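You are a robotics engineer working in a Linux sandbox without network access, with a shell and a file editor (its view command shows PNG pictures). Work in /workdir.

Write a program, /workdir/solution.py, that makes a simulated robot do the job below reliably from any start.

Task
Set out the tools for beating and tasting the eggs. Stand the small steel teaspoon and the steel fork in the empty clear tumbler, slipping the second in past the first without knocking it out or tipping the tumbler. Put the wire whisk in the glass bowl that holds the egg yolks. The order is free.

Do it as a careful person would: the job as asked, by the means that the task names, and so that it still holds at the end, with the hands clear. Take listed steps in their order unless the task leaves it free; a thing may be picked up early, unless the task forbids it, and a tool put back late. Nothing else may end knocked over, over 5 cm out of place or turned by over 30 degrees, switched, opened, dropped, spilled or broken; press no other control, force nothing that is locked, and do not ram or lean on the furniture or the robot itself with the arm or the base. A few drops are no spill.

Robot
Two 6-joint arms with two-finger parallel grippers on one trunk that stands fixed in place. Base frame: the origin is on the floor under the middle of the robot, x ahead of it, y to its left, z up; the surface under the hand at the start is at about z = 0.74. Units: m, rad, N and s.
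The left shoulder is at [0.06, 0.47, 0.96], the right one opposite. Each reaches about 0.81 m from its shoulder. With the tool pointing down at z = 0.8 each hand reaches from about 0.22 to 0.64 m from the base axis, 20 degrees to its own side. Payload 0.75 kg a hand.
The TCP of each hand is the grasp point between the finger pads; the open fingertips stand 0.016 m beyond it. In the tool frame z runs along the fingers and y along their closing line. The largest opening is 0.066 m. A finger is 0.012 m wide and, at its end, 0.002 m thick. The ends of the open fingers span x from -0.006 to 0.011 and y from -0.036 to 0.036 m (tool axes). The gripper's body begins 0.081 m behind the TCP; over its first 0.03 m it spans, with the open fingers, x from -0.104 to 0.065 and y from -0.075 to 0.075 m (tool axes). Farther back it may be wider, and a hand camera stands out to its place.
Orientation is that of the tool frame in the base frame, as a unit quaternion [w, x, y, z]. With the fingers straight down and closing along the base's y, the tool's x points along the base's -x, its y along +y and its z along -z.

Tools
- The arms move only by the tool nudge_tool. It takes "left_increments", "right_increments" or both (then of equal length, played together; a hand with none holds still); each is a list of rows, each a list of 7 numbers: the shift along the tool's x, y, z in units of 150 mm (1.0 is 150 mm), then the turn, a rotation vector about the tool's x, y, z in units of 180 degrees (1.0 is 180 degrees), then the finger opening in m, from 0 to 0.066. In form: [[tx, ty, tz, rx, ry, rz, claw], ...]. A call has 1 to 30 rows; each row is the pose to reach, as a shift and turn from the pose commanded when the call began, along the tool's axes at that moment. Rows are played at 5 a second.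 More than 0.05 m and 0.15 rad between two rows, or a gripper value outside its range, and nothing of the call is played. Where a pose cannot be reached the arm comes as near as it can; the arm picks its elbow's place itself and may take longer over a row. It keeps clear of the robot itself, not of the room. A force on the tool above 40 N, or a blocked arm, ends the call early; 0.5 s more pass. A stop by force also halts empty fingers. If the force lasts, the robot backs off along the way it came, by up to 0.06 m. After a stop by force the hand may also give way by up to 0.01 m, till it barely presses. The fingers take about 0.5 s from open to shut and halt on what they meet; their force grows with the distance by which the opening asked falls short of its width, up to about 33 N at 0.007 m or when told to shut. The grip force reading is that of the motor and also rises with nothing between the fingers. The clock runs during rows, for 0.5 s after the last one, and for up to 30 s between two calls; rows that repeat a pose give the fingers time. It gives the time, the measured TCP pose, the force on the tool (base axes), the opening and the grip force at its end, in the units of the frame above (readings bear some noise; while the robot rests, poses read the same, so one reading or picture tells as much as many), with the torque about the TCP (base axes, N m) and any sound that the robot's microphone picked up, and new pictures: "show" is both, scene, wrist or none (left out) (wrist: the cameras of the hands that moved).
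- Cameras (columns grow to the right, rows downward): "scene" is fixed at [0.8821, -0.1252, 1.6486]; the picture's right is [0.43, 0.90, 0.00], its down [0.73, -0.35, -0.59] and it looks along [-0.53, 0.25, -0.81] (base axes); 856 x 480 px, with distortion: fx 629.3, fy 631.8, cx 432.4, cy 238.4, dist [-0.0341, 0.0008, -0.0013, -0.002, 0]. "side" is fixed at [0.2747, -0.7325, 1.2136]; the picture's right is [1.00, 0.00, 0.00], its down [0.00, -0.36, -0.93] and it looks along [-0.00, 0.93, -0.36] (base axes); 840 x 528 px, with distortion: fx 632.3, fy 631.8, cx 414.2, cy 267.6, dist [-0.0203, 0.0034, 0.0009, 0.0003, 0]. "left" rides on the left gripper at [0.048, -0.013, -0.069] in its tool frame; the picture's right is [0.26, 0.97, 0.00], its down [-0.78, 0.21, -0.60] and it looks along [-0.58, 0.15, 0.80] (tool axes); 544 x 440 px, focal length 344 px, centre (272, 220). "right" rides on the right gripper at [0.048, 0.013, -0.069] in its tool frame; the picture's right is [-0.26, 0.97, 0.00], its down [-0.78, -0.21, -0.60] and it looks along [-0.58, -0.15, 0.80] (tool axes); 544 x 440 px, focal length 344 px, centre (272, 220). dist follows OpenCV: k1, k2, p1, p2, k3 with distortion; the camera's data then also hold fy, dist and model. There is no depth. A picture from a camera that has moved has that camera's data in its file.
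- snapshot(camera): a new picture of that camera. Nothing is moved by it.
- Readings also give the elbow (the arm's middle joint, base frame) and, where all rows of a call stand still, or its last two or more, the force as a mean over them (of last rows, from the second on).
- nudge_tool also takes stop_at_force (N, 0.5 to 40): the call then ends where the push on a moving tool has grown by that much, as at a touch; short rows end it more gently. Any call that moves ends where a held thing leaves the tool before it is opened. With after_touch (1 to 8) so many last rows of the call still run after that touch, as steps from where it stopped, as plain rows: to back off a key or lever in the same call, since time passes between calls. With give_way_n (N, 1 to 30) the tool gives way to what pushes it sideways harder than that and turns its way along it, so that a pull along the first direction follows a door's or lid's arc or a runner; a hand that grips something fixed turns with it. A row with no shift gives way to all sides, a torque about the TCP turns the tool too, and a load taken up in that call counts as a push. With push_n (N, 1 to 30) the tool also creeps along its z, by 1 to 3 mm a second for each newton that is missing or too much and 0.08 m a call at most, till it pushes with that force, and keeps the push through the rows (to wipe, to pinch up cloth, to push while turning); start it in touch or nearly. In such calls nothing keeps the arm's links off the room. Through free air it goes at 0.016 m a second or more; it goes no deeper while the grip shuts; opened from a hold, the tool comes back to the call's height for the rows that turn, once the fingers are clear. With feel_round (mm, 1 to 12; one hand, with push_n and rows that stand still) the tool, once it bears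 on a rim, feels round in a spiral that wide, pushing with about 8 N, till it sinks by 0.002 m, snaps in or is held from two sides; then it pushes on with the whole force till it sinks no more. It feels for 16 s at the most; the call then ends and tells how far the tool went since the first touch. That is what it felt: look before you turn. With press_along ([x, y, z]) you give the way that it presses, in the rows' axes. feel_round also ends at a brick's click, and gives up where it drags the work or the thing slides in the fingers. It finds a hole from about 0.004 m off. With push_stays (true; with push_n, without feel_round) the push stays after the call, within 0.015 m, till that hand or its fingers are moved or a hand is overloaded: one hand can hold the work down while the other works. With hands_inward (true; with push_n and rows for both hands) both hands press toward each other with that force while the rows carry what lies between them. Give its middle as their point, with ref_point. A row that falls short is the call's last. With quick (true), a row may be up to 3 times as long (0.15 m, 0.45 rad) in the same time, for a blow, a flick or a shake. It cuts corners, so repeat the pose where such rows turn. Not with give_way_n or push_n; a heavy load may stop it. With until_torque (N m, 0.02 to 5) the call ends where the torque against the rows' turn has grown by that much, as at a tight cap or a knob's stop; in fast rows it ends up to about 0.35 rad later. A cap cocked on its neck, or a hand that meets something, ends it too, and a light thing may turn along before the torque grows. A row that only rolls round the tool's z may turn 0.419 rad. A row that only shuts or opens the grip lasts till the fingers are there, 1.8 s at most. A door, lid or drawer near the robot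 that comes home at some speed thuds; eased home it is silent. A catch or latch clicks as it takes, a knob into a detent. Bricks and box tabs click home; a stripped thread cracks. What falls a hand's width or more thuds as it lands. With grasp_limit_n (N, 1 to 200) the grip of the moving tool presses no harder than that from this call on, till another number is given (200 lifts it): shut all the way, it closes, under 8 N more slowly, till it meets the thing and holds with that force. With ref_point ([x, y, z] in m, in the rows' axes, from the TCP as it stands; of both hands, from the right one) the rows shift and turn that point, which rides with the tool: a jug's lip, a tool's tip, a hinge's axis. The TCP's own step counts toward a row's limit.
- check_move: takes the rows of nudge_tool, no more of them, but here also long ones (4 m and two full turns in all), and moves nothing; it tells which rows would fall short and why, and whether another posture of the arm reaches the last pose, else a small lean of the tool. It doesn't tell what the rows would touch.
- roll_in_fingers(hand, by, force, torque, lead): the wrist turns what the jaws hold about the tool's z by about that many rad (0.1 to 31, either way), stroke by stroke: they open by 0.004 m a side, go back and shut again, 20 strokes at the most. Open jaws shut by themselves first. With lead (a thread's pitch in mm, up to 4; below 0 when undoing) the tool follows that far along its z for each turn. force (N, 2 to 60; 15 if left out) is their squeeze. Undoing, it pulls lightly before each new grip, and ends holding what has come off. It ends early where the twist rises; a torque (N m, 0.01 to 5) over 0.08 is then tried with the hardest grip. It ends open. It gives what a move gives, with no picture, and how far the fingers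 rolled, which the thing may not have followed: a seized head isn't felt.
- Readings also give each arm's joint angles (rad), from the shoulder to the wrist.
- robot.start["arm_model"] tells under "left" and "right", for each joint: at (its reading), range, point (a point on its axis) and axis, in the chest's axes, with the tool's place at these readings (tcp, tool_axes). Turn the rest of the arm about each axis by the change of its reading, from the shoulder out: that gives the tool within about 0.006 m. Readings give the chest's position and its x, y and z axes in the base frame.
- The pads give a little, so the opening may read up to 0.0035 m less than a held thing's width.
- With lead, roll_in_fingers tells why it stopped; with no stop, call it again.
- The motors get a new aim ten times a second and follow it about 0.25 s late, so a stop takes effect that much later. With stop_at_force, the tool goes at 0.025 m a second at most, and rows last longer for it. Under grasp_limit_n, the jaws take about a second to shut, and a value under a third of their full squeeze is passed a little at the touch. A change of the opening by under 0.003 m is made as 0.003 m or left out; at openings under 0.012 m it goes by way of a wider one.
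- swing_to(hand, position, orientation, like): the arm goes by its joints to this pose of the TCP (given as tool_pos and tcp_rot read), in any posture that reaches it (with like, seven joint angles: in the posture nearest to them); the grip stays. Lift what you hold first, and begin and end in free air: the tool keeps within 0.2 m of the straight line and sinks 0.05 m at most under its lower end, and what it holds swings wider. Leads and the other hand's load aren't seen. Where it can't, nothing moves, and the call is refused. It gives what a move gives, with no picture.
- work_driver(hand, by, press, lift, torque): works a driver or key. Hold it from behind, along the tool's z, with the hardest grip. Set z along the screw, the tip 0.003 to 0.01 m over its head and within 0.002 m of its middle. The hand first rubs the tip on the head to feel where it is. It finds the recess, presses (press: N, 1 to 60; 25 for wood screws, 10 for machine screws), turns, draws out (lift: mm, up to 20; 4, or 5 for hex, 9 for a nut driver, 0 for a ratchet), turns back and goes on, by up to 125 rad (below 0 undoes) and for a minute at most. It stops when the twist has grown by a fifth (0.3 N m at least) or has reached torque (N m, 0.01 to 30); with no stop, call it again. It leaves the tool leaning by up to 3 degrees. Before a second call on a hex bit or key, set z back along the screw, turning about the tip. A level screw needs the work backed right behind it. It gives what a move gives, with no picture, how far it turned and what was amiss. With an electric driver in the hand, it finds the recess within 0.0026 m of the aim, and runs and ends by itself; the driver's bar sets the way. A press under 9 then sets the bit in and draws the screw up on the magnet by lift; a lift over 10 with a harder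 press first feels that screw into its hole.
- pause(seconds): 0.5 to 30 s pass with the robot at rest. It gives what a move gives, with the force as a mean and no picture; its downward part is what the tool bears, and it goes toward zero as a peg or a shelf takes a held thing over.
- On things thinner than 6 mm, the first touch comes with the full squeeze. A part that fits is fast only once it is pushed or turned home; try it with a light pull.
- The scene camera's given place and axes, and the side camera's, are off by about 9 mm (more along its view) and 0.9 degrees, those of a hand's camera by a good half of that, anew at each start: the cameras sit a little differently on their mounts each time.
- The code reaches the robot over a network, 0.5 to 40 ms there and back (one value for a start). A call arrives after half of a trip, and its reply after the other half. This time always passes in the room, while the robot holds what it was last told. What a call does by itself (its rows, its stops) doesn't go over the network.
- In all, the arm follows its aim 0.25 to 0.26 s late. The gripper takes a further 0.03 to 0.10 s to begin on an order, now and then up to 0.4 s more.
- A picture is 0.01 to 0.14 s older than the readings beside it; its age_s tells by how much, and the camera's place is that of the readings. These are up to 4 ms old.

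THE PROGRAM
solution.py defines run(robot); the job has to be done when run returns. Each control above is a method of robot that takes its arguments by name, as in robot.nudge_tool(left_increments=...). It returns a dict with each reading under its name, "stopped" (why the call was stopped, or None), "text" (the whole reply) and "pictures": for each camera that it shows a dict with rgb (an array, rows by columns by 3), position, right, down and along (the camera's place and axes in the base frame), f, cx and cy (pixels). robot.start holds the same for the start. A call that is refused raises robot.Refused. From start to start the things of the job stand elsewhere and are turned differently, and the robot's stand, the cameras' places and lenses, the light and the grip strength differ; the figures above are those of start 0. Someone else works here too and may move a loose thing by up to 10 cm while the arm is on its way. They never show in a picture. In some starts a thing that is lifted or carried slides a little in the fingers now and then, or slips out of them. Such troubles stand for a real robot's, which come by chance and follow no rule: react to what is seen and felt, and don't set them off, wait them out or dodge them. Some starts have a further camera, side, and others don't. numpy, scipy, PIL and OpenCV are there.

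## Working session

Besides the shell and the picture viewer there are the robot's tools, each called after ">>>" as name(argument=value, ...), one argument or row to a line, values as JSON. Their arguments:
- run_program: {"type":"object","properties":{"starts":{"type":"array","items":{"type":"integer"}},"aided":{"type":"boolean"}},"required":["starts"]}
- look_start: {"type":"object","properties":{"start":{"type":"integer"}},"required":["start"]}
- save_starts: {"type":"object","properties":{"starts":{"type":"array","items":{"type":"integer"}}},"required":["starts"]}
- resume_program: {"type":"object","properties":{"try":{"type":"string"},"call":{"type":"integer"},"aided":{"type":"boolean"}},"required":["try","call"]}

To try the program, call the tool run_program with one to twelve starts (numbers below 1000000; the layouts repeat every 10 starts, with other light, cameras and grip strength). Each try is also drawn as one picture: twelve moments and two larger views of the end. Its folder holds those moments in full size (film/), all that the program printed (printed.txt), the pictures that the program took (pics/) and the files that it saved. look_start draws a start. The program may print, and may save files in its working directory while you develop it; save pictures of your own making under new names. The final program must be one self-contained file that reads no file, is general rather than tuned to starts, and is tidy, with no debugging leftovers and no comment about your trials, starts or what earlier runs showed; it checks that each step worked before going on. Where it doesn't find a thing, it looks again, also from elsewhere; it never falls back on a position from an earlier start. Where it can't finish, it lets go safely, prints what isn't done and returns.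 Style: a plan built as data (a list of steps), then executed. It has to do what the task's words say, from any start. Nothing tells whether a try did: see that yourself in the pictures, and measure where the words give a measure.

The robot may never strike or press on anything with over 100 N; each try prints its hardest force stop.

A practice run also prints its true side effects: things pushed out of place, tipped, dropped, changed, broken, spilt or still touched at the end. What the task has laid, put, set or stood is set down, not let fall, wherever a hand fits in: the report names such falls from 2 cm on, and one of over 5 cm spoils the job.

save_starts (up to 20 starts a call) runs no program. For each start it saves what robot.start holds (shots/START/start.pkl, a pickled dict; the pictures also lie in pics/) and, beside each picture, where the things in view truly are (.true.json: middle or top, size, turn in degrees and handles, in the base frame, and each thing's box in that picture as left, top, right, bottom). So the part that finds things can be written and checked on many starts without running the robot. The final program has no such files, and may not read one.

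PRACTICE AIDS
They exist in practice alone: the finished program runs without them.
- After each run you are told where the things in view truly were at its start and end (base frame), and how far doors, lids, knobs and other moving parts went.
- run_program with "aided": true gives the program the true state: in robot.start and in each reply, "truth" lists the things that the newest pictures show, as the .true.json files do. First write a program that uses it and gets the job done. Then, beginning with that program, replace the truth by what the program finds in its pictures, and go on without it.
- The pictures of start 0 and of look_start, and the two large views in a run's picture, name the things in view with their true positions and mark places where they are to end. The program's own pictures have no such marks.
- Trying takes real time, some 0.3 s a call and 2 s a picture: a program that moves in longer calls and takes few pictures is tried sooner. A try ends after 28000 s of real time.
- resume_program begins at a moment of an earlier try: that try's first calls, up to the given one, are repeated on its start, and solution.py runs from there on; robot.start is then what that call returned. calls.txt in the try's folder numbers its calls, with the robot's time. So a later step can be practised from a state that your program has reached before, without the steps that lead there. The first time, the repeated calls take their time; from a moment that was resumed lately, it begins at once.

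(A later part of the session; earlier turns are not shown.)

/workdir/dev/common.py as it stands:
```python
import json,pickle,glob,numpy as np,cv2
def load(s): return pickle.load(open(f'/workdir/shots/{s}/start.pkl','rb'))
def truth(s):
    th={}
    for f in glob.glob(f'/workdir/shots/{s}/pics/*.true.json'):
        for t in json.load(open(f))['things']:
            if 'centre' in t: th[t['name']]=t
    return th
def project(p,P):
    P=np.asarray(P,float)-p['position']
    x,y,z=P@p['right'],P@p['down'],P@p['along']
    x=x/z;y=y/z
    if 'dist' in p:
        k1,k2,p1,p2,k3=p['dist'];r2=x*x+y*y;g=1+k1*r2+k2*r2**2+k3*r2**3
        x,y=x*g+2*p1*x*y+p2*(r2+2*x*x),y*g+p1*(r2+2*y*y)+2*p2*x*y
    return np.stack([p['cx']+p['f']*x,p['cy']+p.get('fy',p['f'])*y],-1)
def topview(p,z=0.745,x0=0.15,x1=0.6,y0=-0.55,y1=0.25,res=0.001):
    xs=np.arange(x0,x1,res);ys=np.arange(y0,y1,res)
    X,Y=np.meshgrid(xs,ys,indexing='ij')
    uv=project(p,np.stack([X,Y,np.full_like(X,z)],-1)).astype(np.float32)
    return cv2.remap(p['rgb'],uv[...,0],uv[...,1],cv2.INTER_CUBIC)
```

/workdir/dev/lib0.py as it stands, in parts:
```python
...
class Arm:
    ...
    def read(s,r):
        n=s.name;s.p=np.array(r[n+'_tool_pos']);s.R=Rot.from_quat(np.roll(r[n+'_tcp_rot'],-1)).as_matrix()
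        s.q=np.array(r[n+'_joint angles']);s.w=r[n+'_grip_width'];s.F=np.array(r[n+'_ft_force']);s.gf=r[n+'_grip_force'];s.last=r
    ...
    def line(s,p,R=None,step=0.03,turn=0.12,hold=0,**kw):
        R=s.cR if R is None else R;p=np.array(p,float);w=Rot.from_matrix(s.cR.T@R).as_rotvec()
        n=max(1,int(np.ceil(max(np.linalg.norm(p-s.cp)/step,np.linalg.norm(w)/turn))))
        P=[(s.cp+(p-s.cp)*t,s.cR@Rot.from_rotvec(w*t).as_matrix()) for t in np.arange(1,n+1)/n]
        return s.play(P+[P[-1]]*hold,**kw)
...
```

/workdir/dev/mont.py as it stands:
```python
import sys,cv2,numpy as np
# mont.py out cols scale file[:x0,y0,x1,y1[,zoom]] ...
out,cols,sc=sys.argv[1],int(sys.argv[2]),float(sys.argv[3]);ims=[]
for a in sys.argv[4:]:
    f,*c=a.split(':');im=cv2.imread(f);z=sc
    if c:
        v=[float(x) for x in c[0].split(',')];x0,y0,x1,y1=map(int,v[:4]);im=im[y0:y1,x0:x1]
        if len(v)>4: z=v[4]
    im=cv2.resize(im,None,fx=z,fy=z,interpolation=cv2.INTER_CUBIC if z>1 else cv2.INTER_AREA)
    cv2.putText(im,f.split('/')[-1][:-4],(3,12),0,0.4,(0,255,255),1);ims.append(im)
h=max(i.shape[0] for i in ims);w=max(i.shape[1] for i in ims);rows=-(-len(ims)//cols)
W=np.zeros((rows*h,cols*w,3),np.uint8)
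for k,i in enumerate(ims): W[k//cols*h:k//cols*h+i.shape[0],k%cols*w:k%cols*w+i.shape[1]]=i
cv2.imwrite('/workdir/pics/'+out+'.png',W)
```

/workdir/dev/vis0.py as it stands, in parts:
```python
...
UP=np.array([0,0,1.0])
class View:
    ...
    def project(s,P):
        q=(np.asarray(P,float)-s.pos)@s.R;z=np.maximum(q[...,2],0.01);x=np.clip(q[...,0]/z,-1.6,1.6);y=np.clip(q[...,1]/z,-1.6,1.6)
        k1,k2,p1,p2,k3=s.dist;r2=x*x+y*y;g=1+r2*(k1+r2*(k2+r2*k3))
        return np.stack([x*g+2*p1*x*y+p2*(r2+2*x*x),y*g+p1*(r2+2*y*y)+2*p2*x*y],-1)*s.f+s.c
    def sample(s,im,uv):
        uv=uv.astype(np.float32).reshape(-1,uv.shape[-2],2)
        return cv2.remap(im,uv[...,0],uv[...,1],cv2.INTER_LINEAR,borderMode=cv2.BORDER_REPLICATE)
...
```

View /workdir/pics/v.png

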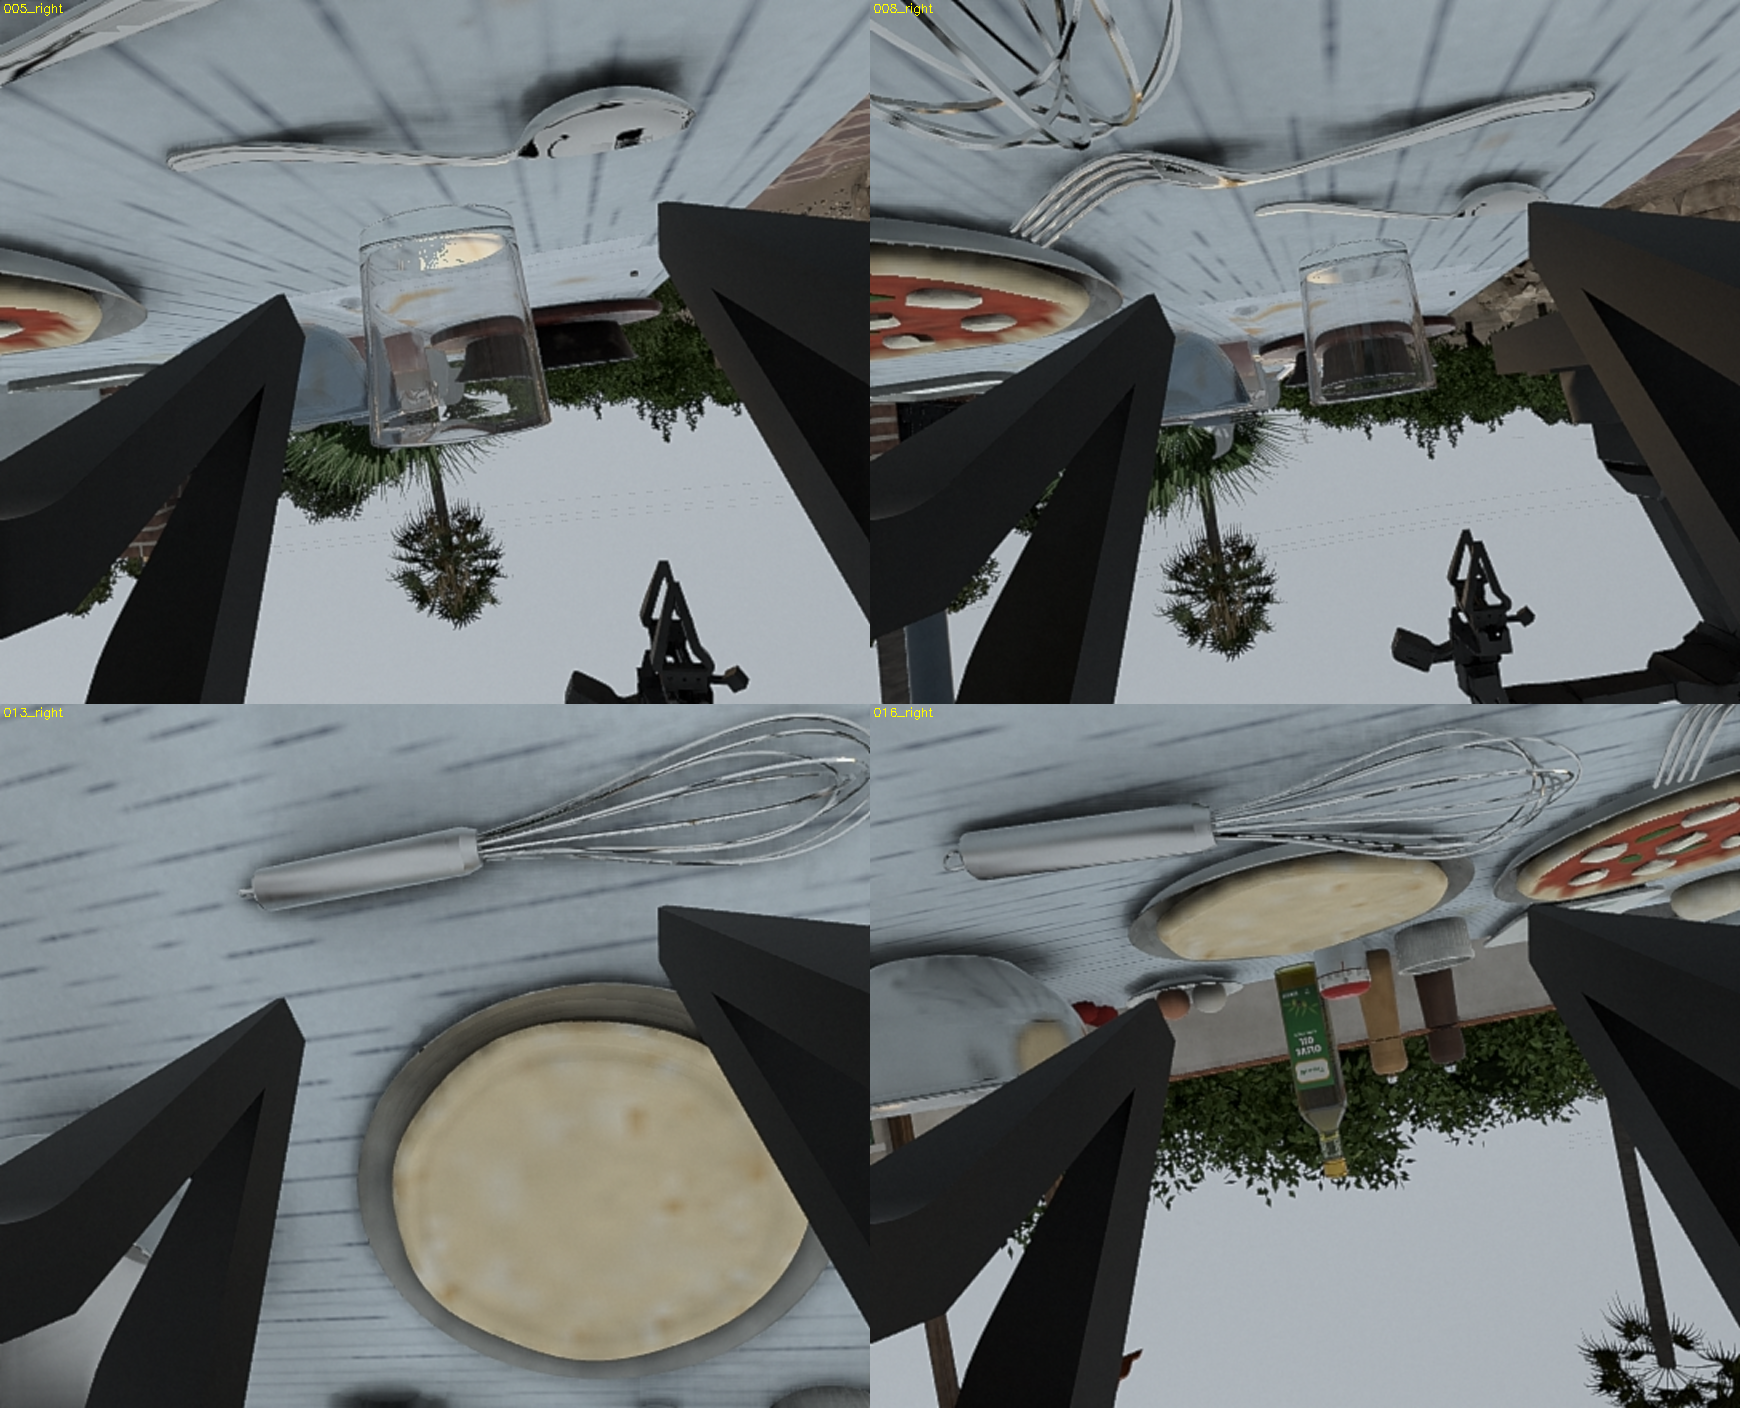

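View /workdir/start0/pics/000_scene.png

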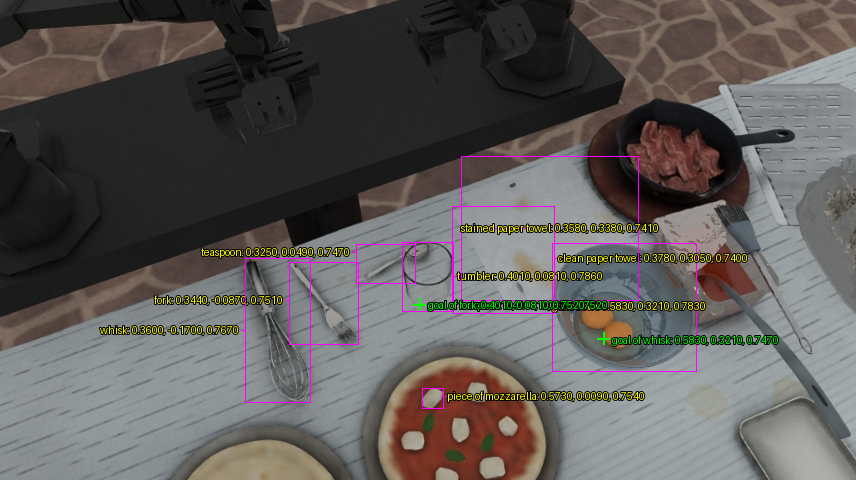

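```bash
cd /workdir && cat > dev/a5.py <<'E'
import sys;sys.path.insert(0,'dev')
import pickle,numpy as np,cv2
from vis0 import *
hd=lambda a:np.array([np.cos(a),np.sin(a),0.])
def rect(pic,t,vertical,L,z=0.75):
    v=View(pic);u=hd(np.radians(t['yaw']));c=np.array(t['centre']);w=UP if vertical else np.cross(UP,u)
    if not vertical:c[2]=z
    res=0.0002;S,T=np.meshgrid(np.arange(-0.17,0.17,res),np.arange(0.04,-0.04,-res))
    im=v.sample(v.rgb,v.project(c+S[...,None]*u+T[...,None]*w))[...,::-1].copy()
    for k in range(35):
        cv2.line(im,(k*50,0),(k*50,8),(0,255,255));cv2.putText(im,str(k*10-170),(k*50-10,20),0,0.35,(0,255,255))
    for k in range(9): cv2.line(im,(0,k*50),(8,k*50),(0,255,255))
    return im
d=pickle.load(open('runs/010_start8/data.pkl','rb'));ims=[]
for s in d['shots']:
    n=s['tag'].rstrip('0123456789');print(s['tag'],d['th'][n])
    ims.append(rect(s['pic'],d['th'][n],s['tag'].endswith('68'),0,0.76))
cv2.imwrite('pics/v.png',np.vstack(ims))
E
python3 dev/a5.py; python3 - <<'E'
import pickle
for s in (0,1,6,8):
    d=pickle.load(open(f'/workdir/runs/004_start{s}/data.pkl','rb'))
    print(s,[ (i,x['tag'],x['hand'][0]) if isinstance(x,dict) else (i,x[0],x[1][0]) for i,x in enumerate(d['shots'])])
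E
```

```text
teaspoon68 {'name': 'teaspoon', 'centre': [0.396, -0.049, 0.747], 'size': [0.14, 0.029, 0.014], 'yaw': 169.0, 'tilt': 0, 'foot_top_z': [0.74, 0.754], 'handles': [[0.415, -0.053, 0.747]]}
fork68 {'name': 'fork', 'centre': [0.44, -0.12, 0.751], 'size': [0.195, 0.025, 0.022], 'yaw': 0.0, 'tilt': 0, 'foot_top_z': [0.74, 0.762], 'handles': [[0.413, -0.12, 0.747]]}
whisk0 {'name': 'whisk', 'centre': [0.477, -0.342, 0.767], 'size': [0.289, 0.056, 0.053], 'yaw': 89.0, 'tilt': 0, 'foot_top_z': [0.74, 0.793], 'handles': [[0.478, -0.422, 0.754]]}
whisk68 {'name': 'whisk', 'centre': [0.477, -0.342, 0.767], 'size': [0.289, 0.056, 0.053], 'yaw': 89.0, 'tilt': 0, 'foot_top_z': [0.74, 0.793], 'handles': [[0.478, -0.422, 0.754]]}
0 [(0, 'survey', 'r'), (1, 'yaw-130', 'r'), (2, 'yaw-65', 'r'), (3, 'yaw0', 'r'), (4, 'yaw65', 'r'), (5, 'yaw130', 'r'), (6, 'lower', 'r'), (7, 'higher', 'r'), (8, 'ins-35_0.17_1.0', 'r'), (9, 'ins-35_0.08_0.98', 'r'), (10, 'ins-35_-0.05_0.96', 'r'), (11, 'ins-35_-0.05_0.9', 'r'), (12, 'ins35_0.17_1.0', 'r'), (13, 'ins35_0.08_0.98', 'r'), (14, 'ins35_-0.05_0.96', 'r'), (15, 'ins35_-0.05_0.9', 'r'), (16, 'yaw-130', 'l'), (17, 'yaw-65', 'l'), (18, 'yaw0', 'l'), (19, 'yaw65', 'l'), (20, 'yaw130', 'l'), (21, 'lower', 'l'), (22, 'higher', 'l'), (23, 'ins-35_0.17_1.0', 'l'), (24, 'ins-35_0.08_0.98', 'l'), (25, 'ins-35_-0.05_0.96', 'l'), (26, 'ins-35_-0.05_0.9', 'l'), (27, 'ins35_0.17_1.0', 'l'), (28, 'ins35_0.08_0.98', 'l'), (29, 'ins35_-0.05_0.96', 'l'), (30, 'ins35_-0.05_0.9', 'l')]
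1 [(0, 'survey', 'r'), (1, 'yaw-130', 'r'), (2, 'yaw-65', 'r'), (3, 'yaw0', 'r'), (4, 'yaw65', 'r'), (5, 'yaw130', 'r'), (6, 'lower', 'r'), (7, 'higher', 'r'), (8, 'ins-35_0.17_1.0', 'r'), (9, 'ins-35_0.08_0.98', 'r'), (10, 'ins-35_-0.05_0.96', 'r'), (11, 'ins-35_-0.05_0.9', 'r'), (12, 'ins35_0.17_1.0', 'r'), (13, 'ins35_0.08_0.98', 'r'), (14, 'ins35_-0.05_0.96', 'r'), (15, 'ins35_-0.05_0.9', 'r'), (16, 'yaw-130', 'l'), (17, 'yaw-65', 'l'), (18, 'yaw0', 'l'), (19, 'yaw65', 'l'), (20, 'yaw130', 'l'), (21, 'lower', 'l'), (22, 'higher', 'l'), (23, 'ins-35_0.17_1.0', 'l'), (24, 'ins-35_0.08_0.98', 'l'), (25, 'ins-35_-0.05_0.96', 'l'), (26, 'ins-35_-0.05_0.9', 'l'), (27, 'ins35_0.17_1.0', 'l'), (28, 'ins35_0.08_0.98', 'l'), (29, 'ins35_-0.05_0.96', 'l'), (30, 'ins35_-0.05_0.9', 'l')]
6 [(0, 'survey', 'r'), (1, 'yaw-130', 'r'), (2, 'yaw-65', 'r'), (3, 'yaw0', 'r'), (4, 'yaw65', 'r'), (5, 'yaw130', 'r'), (6, 'lower', 'r'), (7, 'higher', 'r'), (8, 'ins-35_0.17_1.0', 'r'), (9, 'ins-35_0.08_0.98', 'r'), (10, 'ins-35_-0.05_0.96', 'r'), (11, 'ins-35_-0.05_0.9', 'r'), (12, 'ins35_0.17_1.0', 'r'), (13, 'ins35_0.08_0.98', 'r'), (14, 'ins35_-0.05_0.96', 'r'), (15, 'ins35_-0.05_0.9', 'r'), (16, 'yaw-130', 'l'), (17, 'yaw-65', 'l'), (18, 'yaw0', 'l'), (19, 'yaw65', 'l'), (20, 'yaw130', 'l'), (21, 'lower', 'l'), (22, 'higher', 'l'), (23, 'ins-35_0.17_1.0', 'l'), (24, 'ins-35_0.08_0.98', 'l'), (25, 'ins-35_-0.05_0.96', 'l'), (26, 'ins-35_-0.05_0.9', 'l'), (27, 'ins35_0.17_1.0', 'l'), (28, 'ins35_0.08_0.98', 'l'), (29, 'ins35_-0.05_0.96', 'l'), (30, 'ins35_-0.05_0.9', 'l')]
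8 [(0, 'survey', 'r'), (1, 'yaw-130', 'r'), (2, 'yaw-65', 'r'), (3, 'yaw0', 'r'), (4, 'yaw65', 'r'), (5, 'yaw130', 'r'), (6, 'lower', 'r'), (7, 'higher', 'r'), (8, 'ins-35_0.17_1.0', 'r'), (9, 'ins-35_0.08_0.98', 'r'), (10, 'ins-35_-0.05_0.96', 'r'), (11, 'ins-35_-0.05_0.9', 'r'), (12, 'ins35_0.17_1.0', 'r'), (13, 'ins35_0.08_0.98', 'r'), (14, 'ins35_-0.05_0.96', 'r'), (15, 'ins35_-0.05_0.9', 'r'), (16, 'yaw-130', 'l'), (17, 'yaw-65', 'l'), (18, 'yaw0', 'l'), (19, 'yaw65', 'l'), (20, 'yaw130', 'l'), (21, 'lower', 'l'), (22, 'higher', 'l'), (23, 'ins-35_0.17_1.0', 'l'), (24, 'ins-35_0.08_0.98', 'l'), (25, 'ins-35_-0.05_0.96', 'l'), (26, 'ins-35_-0.05_0.9', 'l'), (27, 'ins35_0.17_1.0', 'l'), (28, 'ins35_0.08_0.98', 'l'), (29, 'ins35_-0.05_0.96', 'l'), (30, 'ins35_-0.05_0.9', 'l')]
```

View /workdir/pics/v.png

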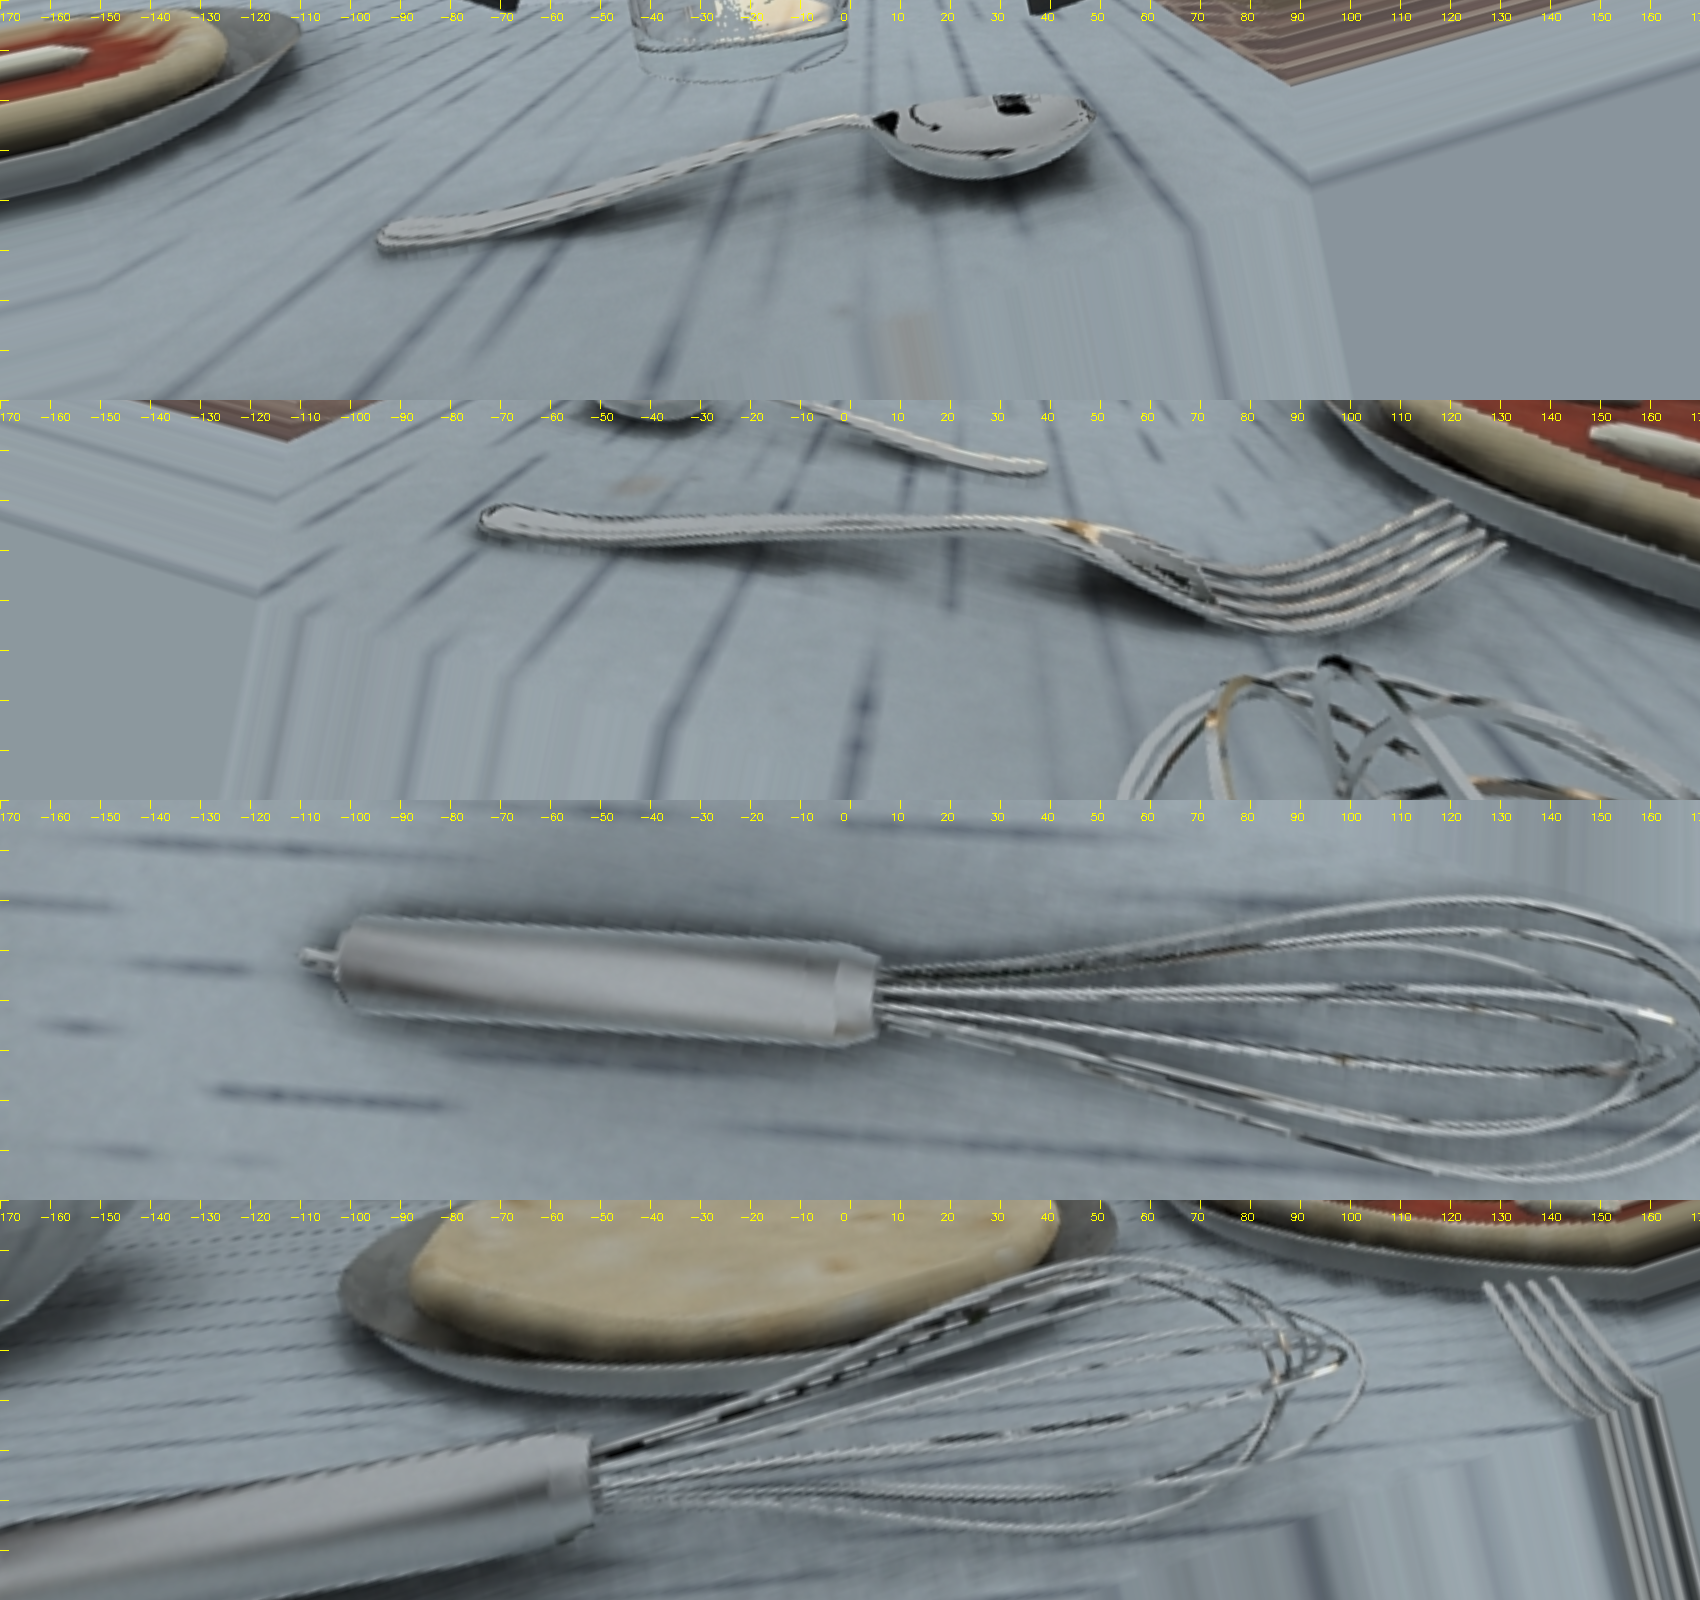

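```bash
cd /workdir && cat > dev/a6.py <<'E'
exec(open('dev/a5.py').read().split("d=pickle")[0])
ims=[]
for st,i,n in((0,13,'teaspoon'),(0,13,'fork'),(6,13,'fork'),(6,13,'teaspoon')):
    d=pickle.load(open(f'runs/004_start{st}/data.pkl','rb'));s=d['shots'][i]
    pic=s['pic'] if isinstance(s,dict) else s[2]
    ims.append(rect(pic,d['th'][n],False,0,0.748))
cv2.imwrite('pics/v.png',np.vstack(ims))
E
python3 dev/a6.py
```

```text
(no output)
```

View /workdir/pics/v.png

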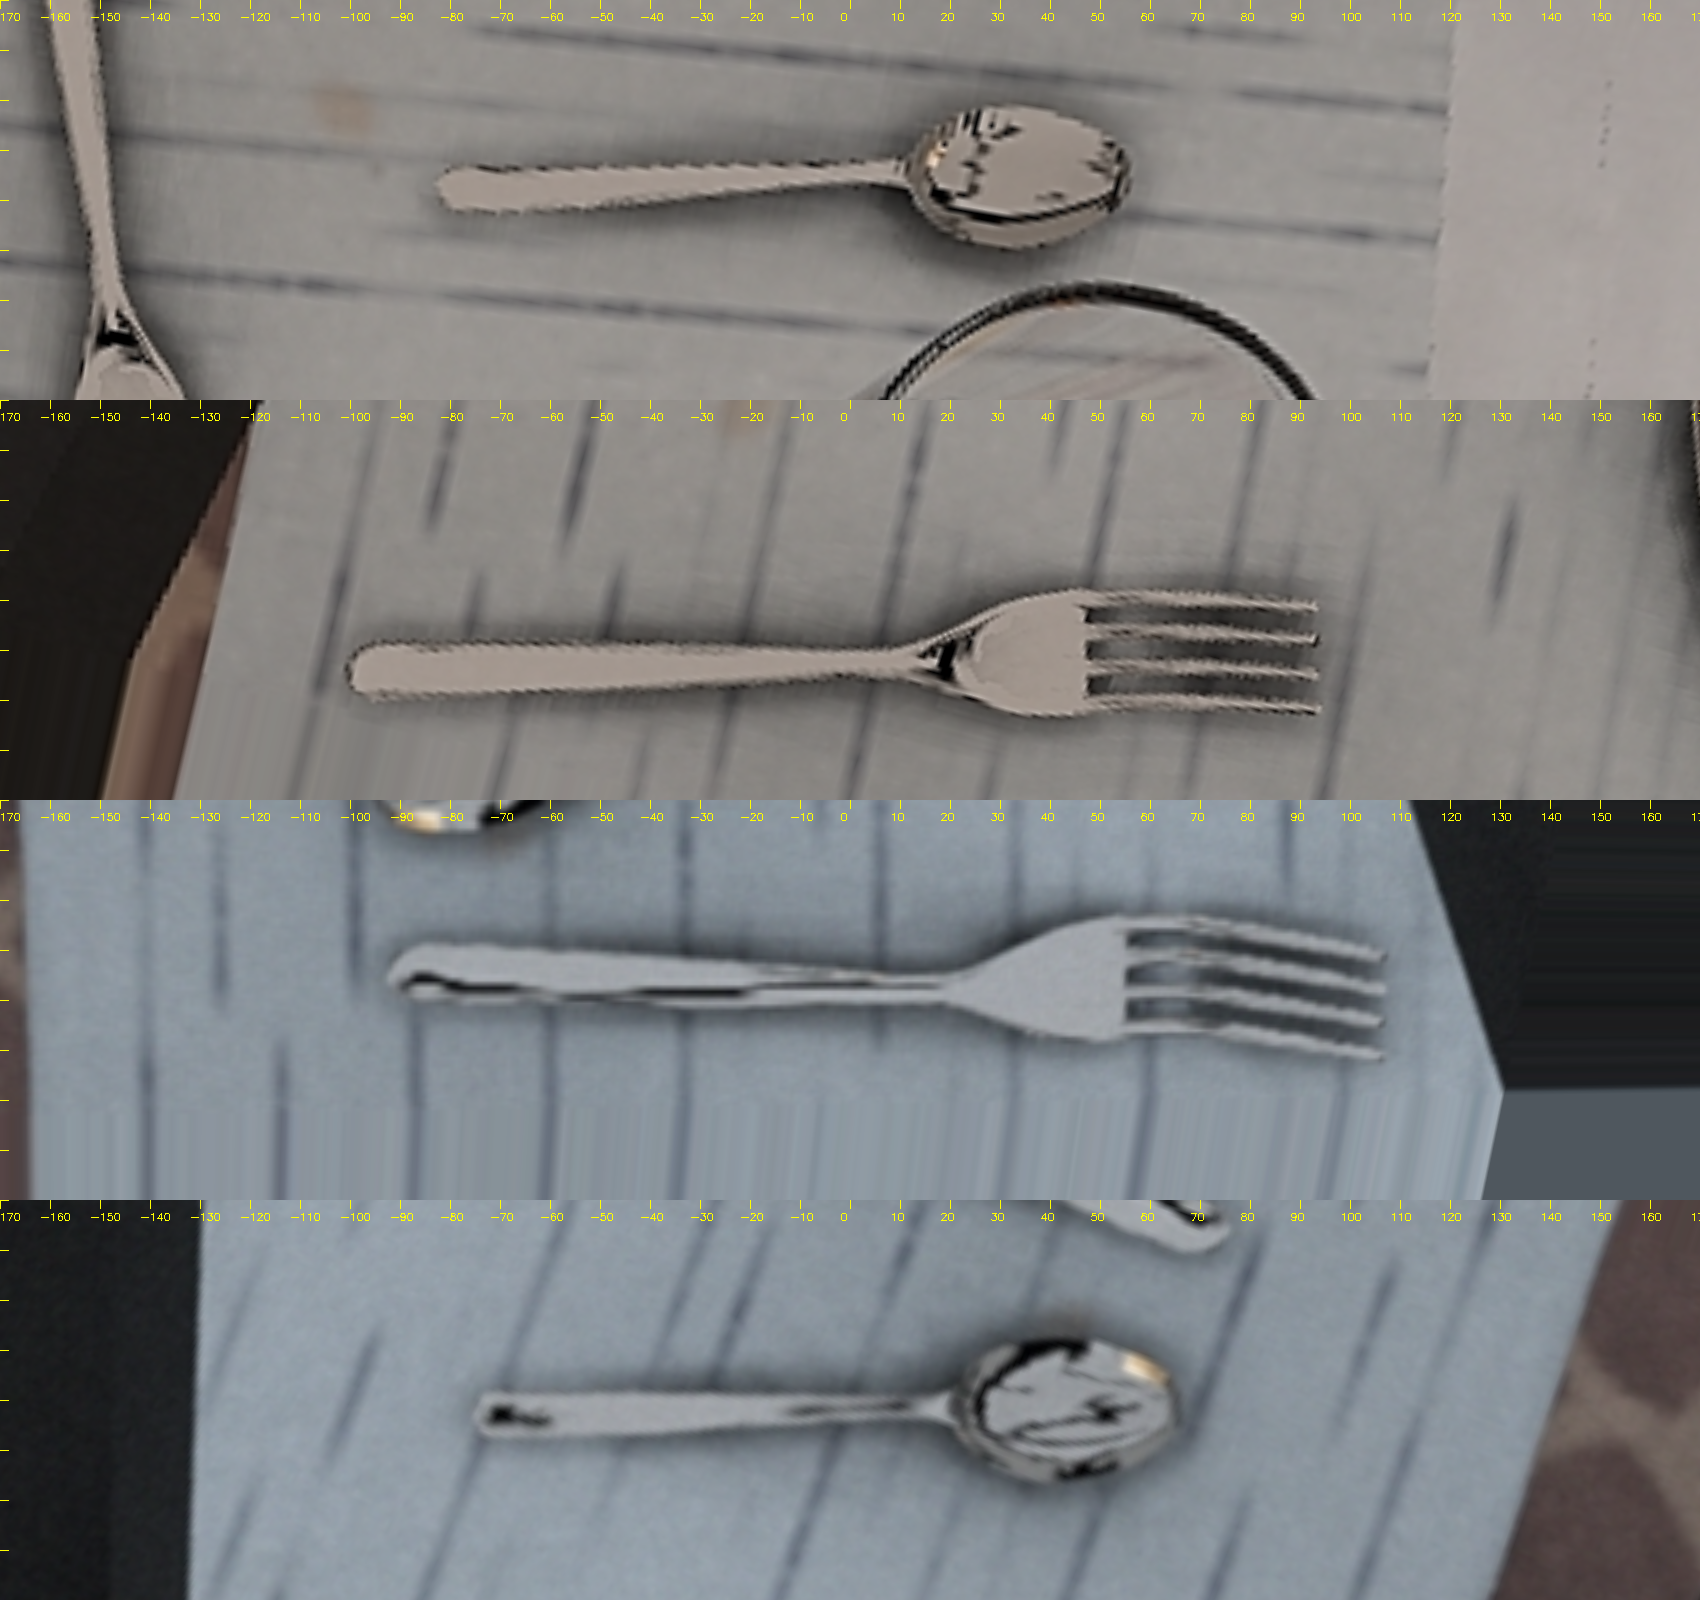

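```bash
cd /workdir && python3 dev/mont.py m0 3 0.75 $(for s in 0 1 2 3 4 5 6 7 8 9 13 17; do echo shots/$s/pics/000_scene.png; done); ls shots/0/pics; python3 - <<'E'
import sys;sys.path.insert(0,'/workdir/dev')
from common import *
for s in range(10):
    t=truth(s);print(s,' | '.join(f"{n[:5]} {t[n]['centre'][0]:.3f},{t[n]['centre'][1]:.3f} {t[n].get('yaw')}" for n in('tumbler','teaspoon','fork','whisk','glass bowl')))
    m=load(s)['arm_model'];print('   ',np.array(m['left']['point'][1])+load(s)['chest position'],np.array(m['right']['point'][1])+load(s)['chest position'])
print({n:(t['centre'],t.get('size')) for n,t in truth(0).items()})
print(load(0)['arm_model']['right'])
E
```

```text
000_left.json
000_left.png
000_left.true.json
000_right.json
000_right.png
000_right.true.json
000_scene.json
000_scene.png
000_scene.true.json
000_side.json
000_side.png
000_side.true.json
0 tumbl 0.401,0.081 4.0 | teasp 0.325,0.049 95.0 | fork 0.344,-0.087 12.0 | whisk 0.360,-0.170 0.0 | glass 0.583,0.321 0.0
    [0.06   0.4698 0.9601] [ 0.06   -0.4702  0.9601]
1 tumbl 0.389,0.024 137.0 | teasp 0.400,-0.100 0.0 | fork 0.321,-0.182 -177.0 | whisk 0.396,-0.360 -100.0 | glass 0.583,0.221 0.0
    [0.06 0.47 0.96] [ 0.06 -0.47  0.96]
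2 tumbl 0.342,0.064 -62.0 | teasp 0.300,-0.101 103.0 | fork 0.356,-0.217 90.0 | whisk 0.290,-0.331 -86.0 | glass 0.583,0.271 0.0
    [0.0601 0.47   0.9599] [ 0.0601 -0.47    0.9599]
3 tumbl 0.287,0.132 169.0 | teasp 0.320,-0.009 -2.0 | fork 0.352,-0.078 -15.0 | whisk 0.345,-0.273 30.0 | glass 0.583,0.321 0.0
    [0.0598 0.47   0.96  ] [ 0.0598 -0.47    0.96  ]
4 tumbl 0.410,0.031 86.0 | teasp 0.295,-0.004 -136.0 | fork 0.319,-0.126 13.0 | whisk 0.320,-0.310 -19.0 | glass 0.583,0.271 0.0
    [0.06   0.4699 0.9599] [ 0.06   -0.4701  0.9599]
5 tumbl 0.319,0.069 171.0 | teasp 0.419,-0.021 111.0 | fork 0.353,-0.142 -171.0 | whisk 0.360,-0.220 0.0 | glass 0.583,0.271 0.0
    [0.0601 0.4702 0.96  ] [ 0.0601 -0.4698  0.96  ]
6 tumbl 0.366,0.078 -123.0 | teasp 0.357,-0.058 -160.0 | fork 0.390,-0.120 0.0 | whisk 0.360,-0.220 0.0 | glass 0.583,0.271 0.0
    [0.0603 0.47   0.9598] [ 0.0603 -0.47    0.9598]
7 tumbl 0.297,0.044 -36.0 | teasp 0.407,-0.016 -109.0 | fork 0.357,-0.136 -12.0 | whisk 0.360,-0.220 0.0 | glass 0.583,0.271 0.0
    [0.0598 0.47   0.96  ] [ 0.0598 -0.47    0.96  ]
8 tumbl 0.417,0.053 165.0 | teasp 0.396,-0.049 169.0 | fork 0.440,-0.120 0.0 | whisk 0.477,-0.342 89.0 | glass 0.633,0.271 0.0
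    [0.06   0.4702 0.96  ] [ 0.06   -0.4698  0.96  ]
9 tumbl 0.420,0.050 0.0 | teasp 0.277,0.008 160.0 | fork 0.441,-0.133 -88.0 | whisk 0.306,-0.319 -84.0 | glass 0.583,0.271 0.0
    [0.0601 0.4699 0.96  ] [ 0.0601 -0.4701  0.96  ]
{'teaspoon': ([0.325, 0.049, 0.747], [0.14, 0.029, 0.014]), 'fork': ([0.344, -0.087, 0.751], [0.195, 0.025, 0.022]), 'whisk': ([0.36, -0.17, 0.767], [0.289, 0.056, 0.053]), 'glass bowl': ([0.583, 0.321, 0.783], [0.208, 0.205, 0.085]), 'tumbler': ([0.401, 0.081, 0.786], [0.08, 0.078, 0.092]), 'burnt crumb': ([0.256, 0.32, 0.743], [0.014, 0.006, 0.004]), 'clean paper towel': ([0.378, 0.305, 0.74], None), 'stained paper towel': ([0.358, 0.338, 0.741], None), 'piece of mozzarella': ([0.573, 0.009, 0.754], [0.035, 0.021, 0.005])}
{'at': [1.05749, 0.31922, 0.0, 1.08891, -0.00035, 1.7462, 1.0568], 'range': [[-3.05433, 3.05433], [-1.81514, 1.22173], [0.0, 0.0], [0.03491, 3.10669], [-3.05433, 3.05433], [-1.8326, 2.19911], [-3.05433, 3.05433]], 'point': [[0.06, -0.47, -0.0481], [0.06, -0.47, 0.0], [0.06, -0.47, 0.0], [0.134, -0.3387, 0.2662], [0.2309, -0.1668, 0.2985], [0.2793, -0.0808, 0.3147], [0.2787, -0.082, 0.21]], 'axis': [[0.0, 0.0, 1.0], [-0.8712, 0.491, 0.0], [0.0, 0.0, 0.0], [-0.8712, 0.491, 0.0], [0.4845, 0.8597, 0.1618], [-0.8711, 0.491, -0.0004], [-0.006, -0.0114, -0.9999]], 'slides': [False, False, False, False, False, False, False], 'tcp': [0.2782, -0.0831, 0.115], 'tool_axes': [[-1.0, 0.0002, 0.0052], [0.0001, 0.9999, -0.0114], [-0.0052, -0.0114, -0.9999]]}
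```

View /workdir/pics/m0.png

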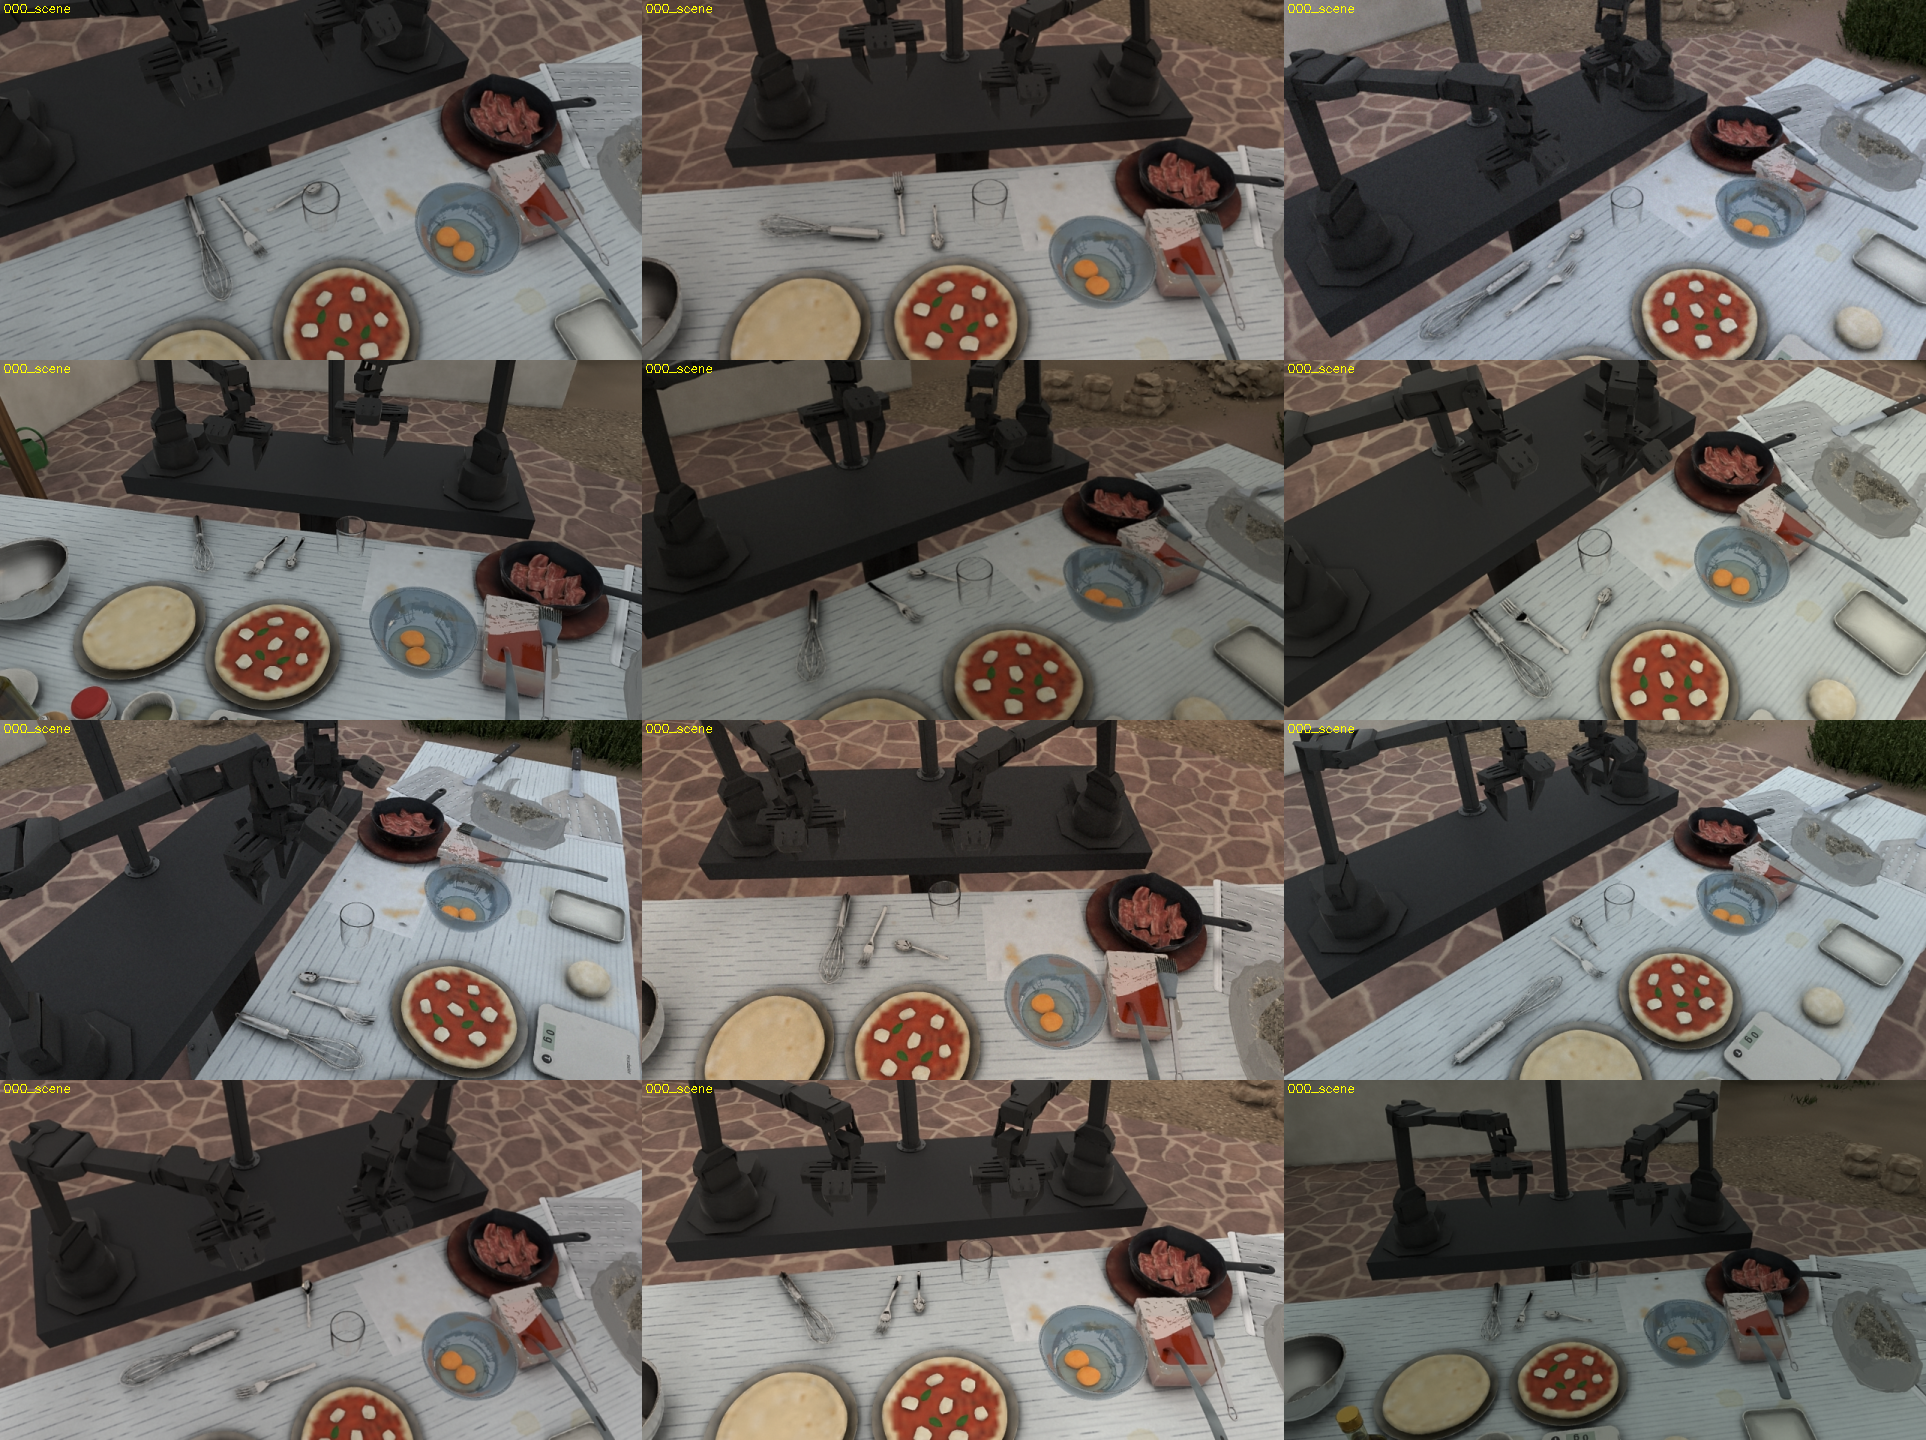

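```bash
cd /workdir && ls runs/003_start0/pics/*right.png | tr '\n' ' '; python3 dev/mont.py v 5 0.7 $(ls runs/003_start0/pics/*right.png | tail -n +2); python3 dev/mont.py m1 5 0.7 $(ls runs/008_start8/pics/*left.png | tail -n +2); cat dev/e3.py
```

```text
runs/003_start0/pics/000_right.png runs/003_start0/pics/005_right.png runs/003_start0/pics/006_right.png runs/003_start0/pics/013_right.png runs/003_start0/pics/018_right.png runs/003_start0/pics/020_right.png runs/003_start0/pics/022_right.png runs/003_start0/pics/032_right.png runs/003_start0/pics/033_right.png runs/003_start0/pics/034_right.png runs/003_start0/pics/039_right.png runs/003_start0/pics/040_right.png runs/003_start0/pics/047_right.png runs/003_start0/pics/052_right.png runs/003_start0/pics/054_right.png runs/003_start0/pics/056_right.png runs/003_start0/pics/066_right.png runs/003_start0/pics/067_right.png runs/003_start0/pics/068_right.png runs/003_start0/pics/072_right.png def run(robot):
    log=[];arms={n:Arm(robot,n,log) for n in('left','right')}
    th=things(robot.start);out=[]
    C=np.array(th['tumbler']['centre']);C[2]=0.74
    def shot(A,p,R,tag,line=False):
        if A.margin(A.ik(np.array(p),R))<0.03: print('skip',tag);return
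        r=(A.line if line else A.joints)(np.array(p),R,tag='_'+tag,show='wrist')
        out.append(dict(tag=tag,hand=A.name,pic=r['pictures'][A.name],p=A.p,R=A.R,q=A.q,truth=r['truth'],w=A.w,F=A.F))
    for n,sg in(('left',1),('right',-1)):
        arms[n].joints(np.array([0.33,sg*0.42,1.05]),tool_rot(0),tag='_park')
    for n,sg in(('right',-1),('left',1)):
        A=arms[n];h=np.arctan2(*(C-A.sh)[1::-1]);c=np.array([0.34,-0.12 if sg<0 else 0.04,0.96])
        shot(A,c+[0,0,0.1],tool_rot(0,-0.3),'survey')
        for y in(-130,-65,0,65,130):
            shot(A,c,tool_rot(h+np.radians(y),0.1),f'yaw{y}')
        shot(A,c-[0,0,0.07],A.cR,'lower',True)
        shot(A,c,A.cR,'higher',True)
        for d in(-35,35):
            az=h+np.radians(d);R=tool_rot(az+np.pi,np.radians(10-60));f=hd(az)
            for back,z in((0.17,1.0),(0.08,0.98),(-0.05,0.96),(-0.05,0.90)):
                shot(A,[*(C-f*back)[:2],z],R,f'ins{d}_{back}_{z}',back!=0.17)
            A.line(A.cp+UP*0.1,tag='_up')
        A.joints(np.array([0.33,sg*0.42,1.05]),tool_rot(0),tag='_park')
    pickle.dump(dict(shots=out,th=th),open('data.pkl','wb'))
```

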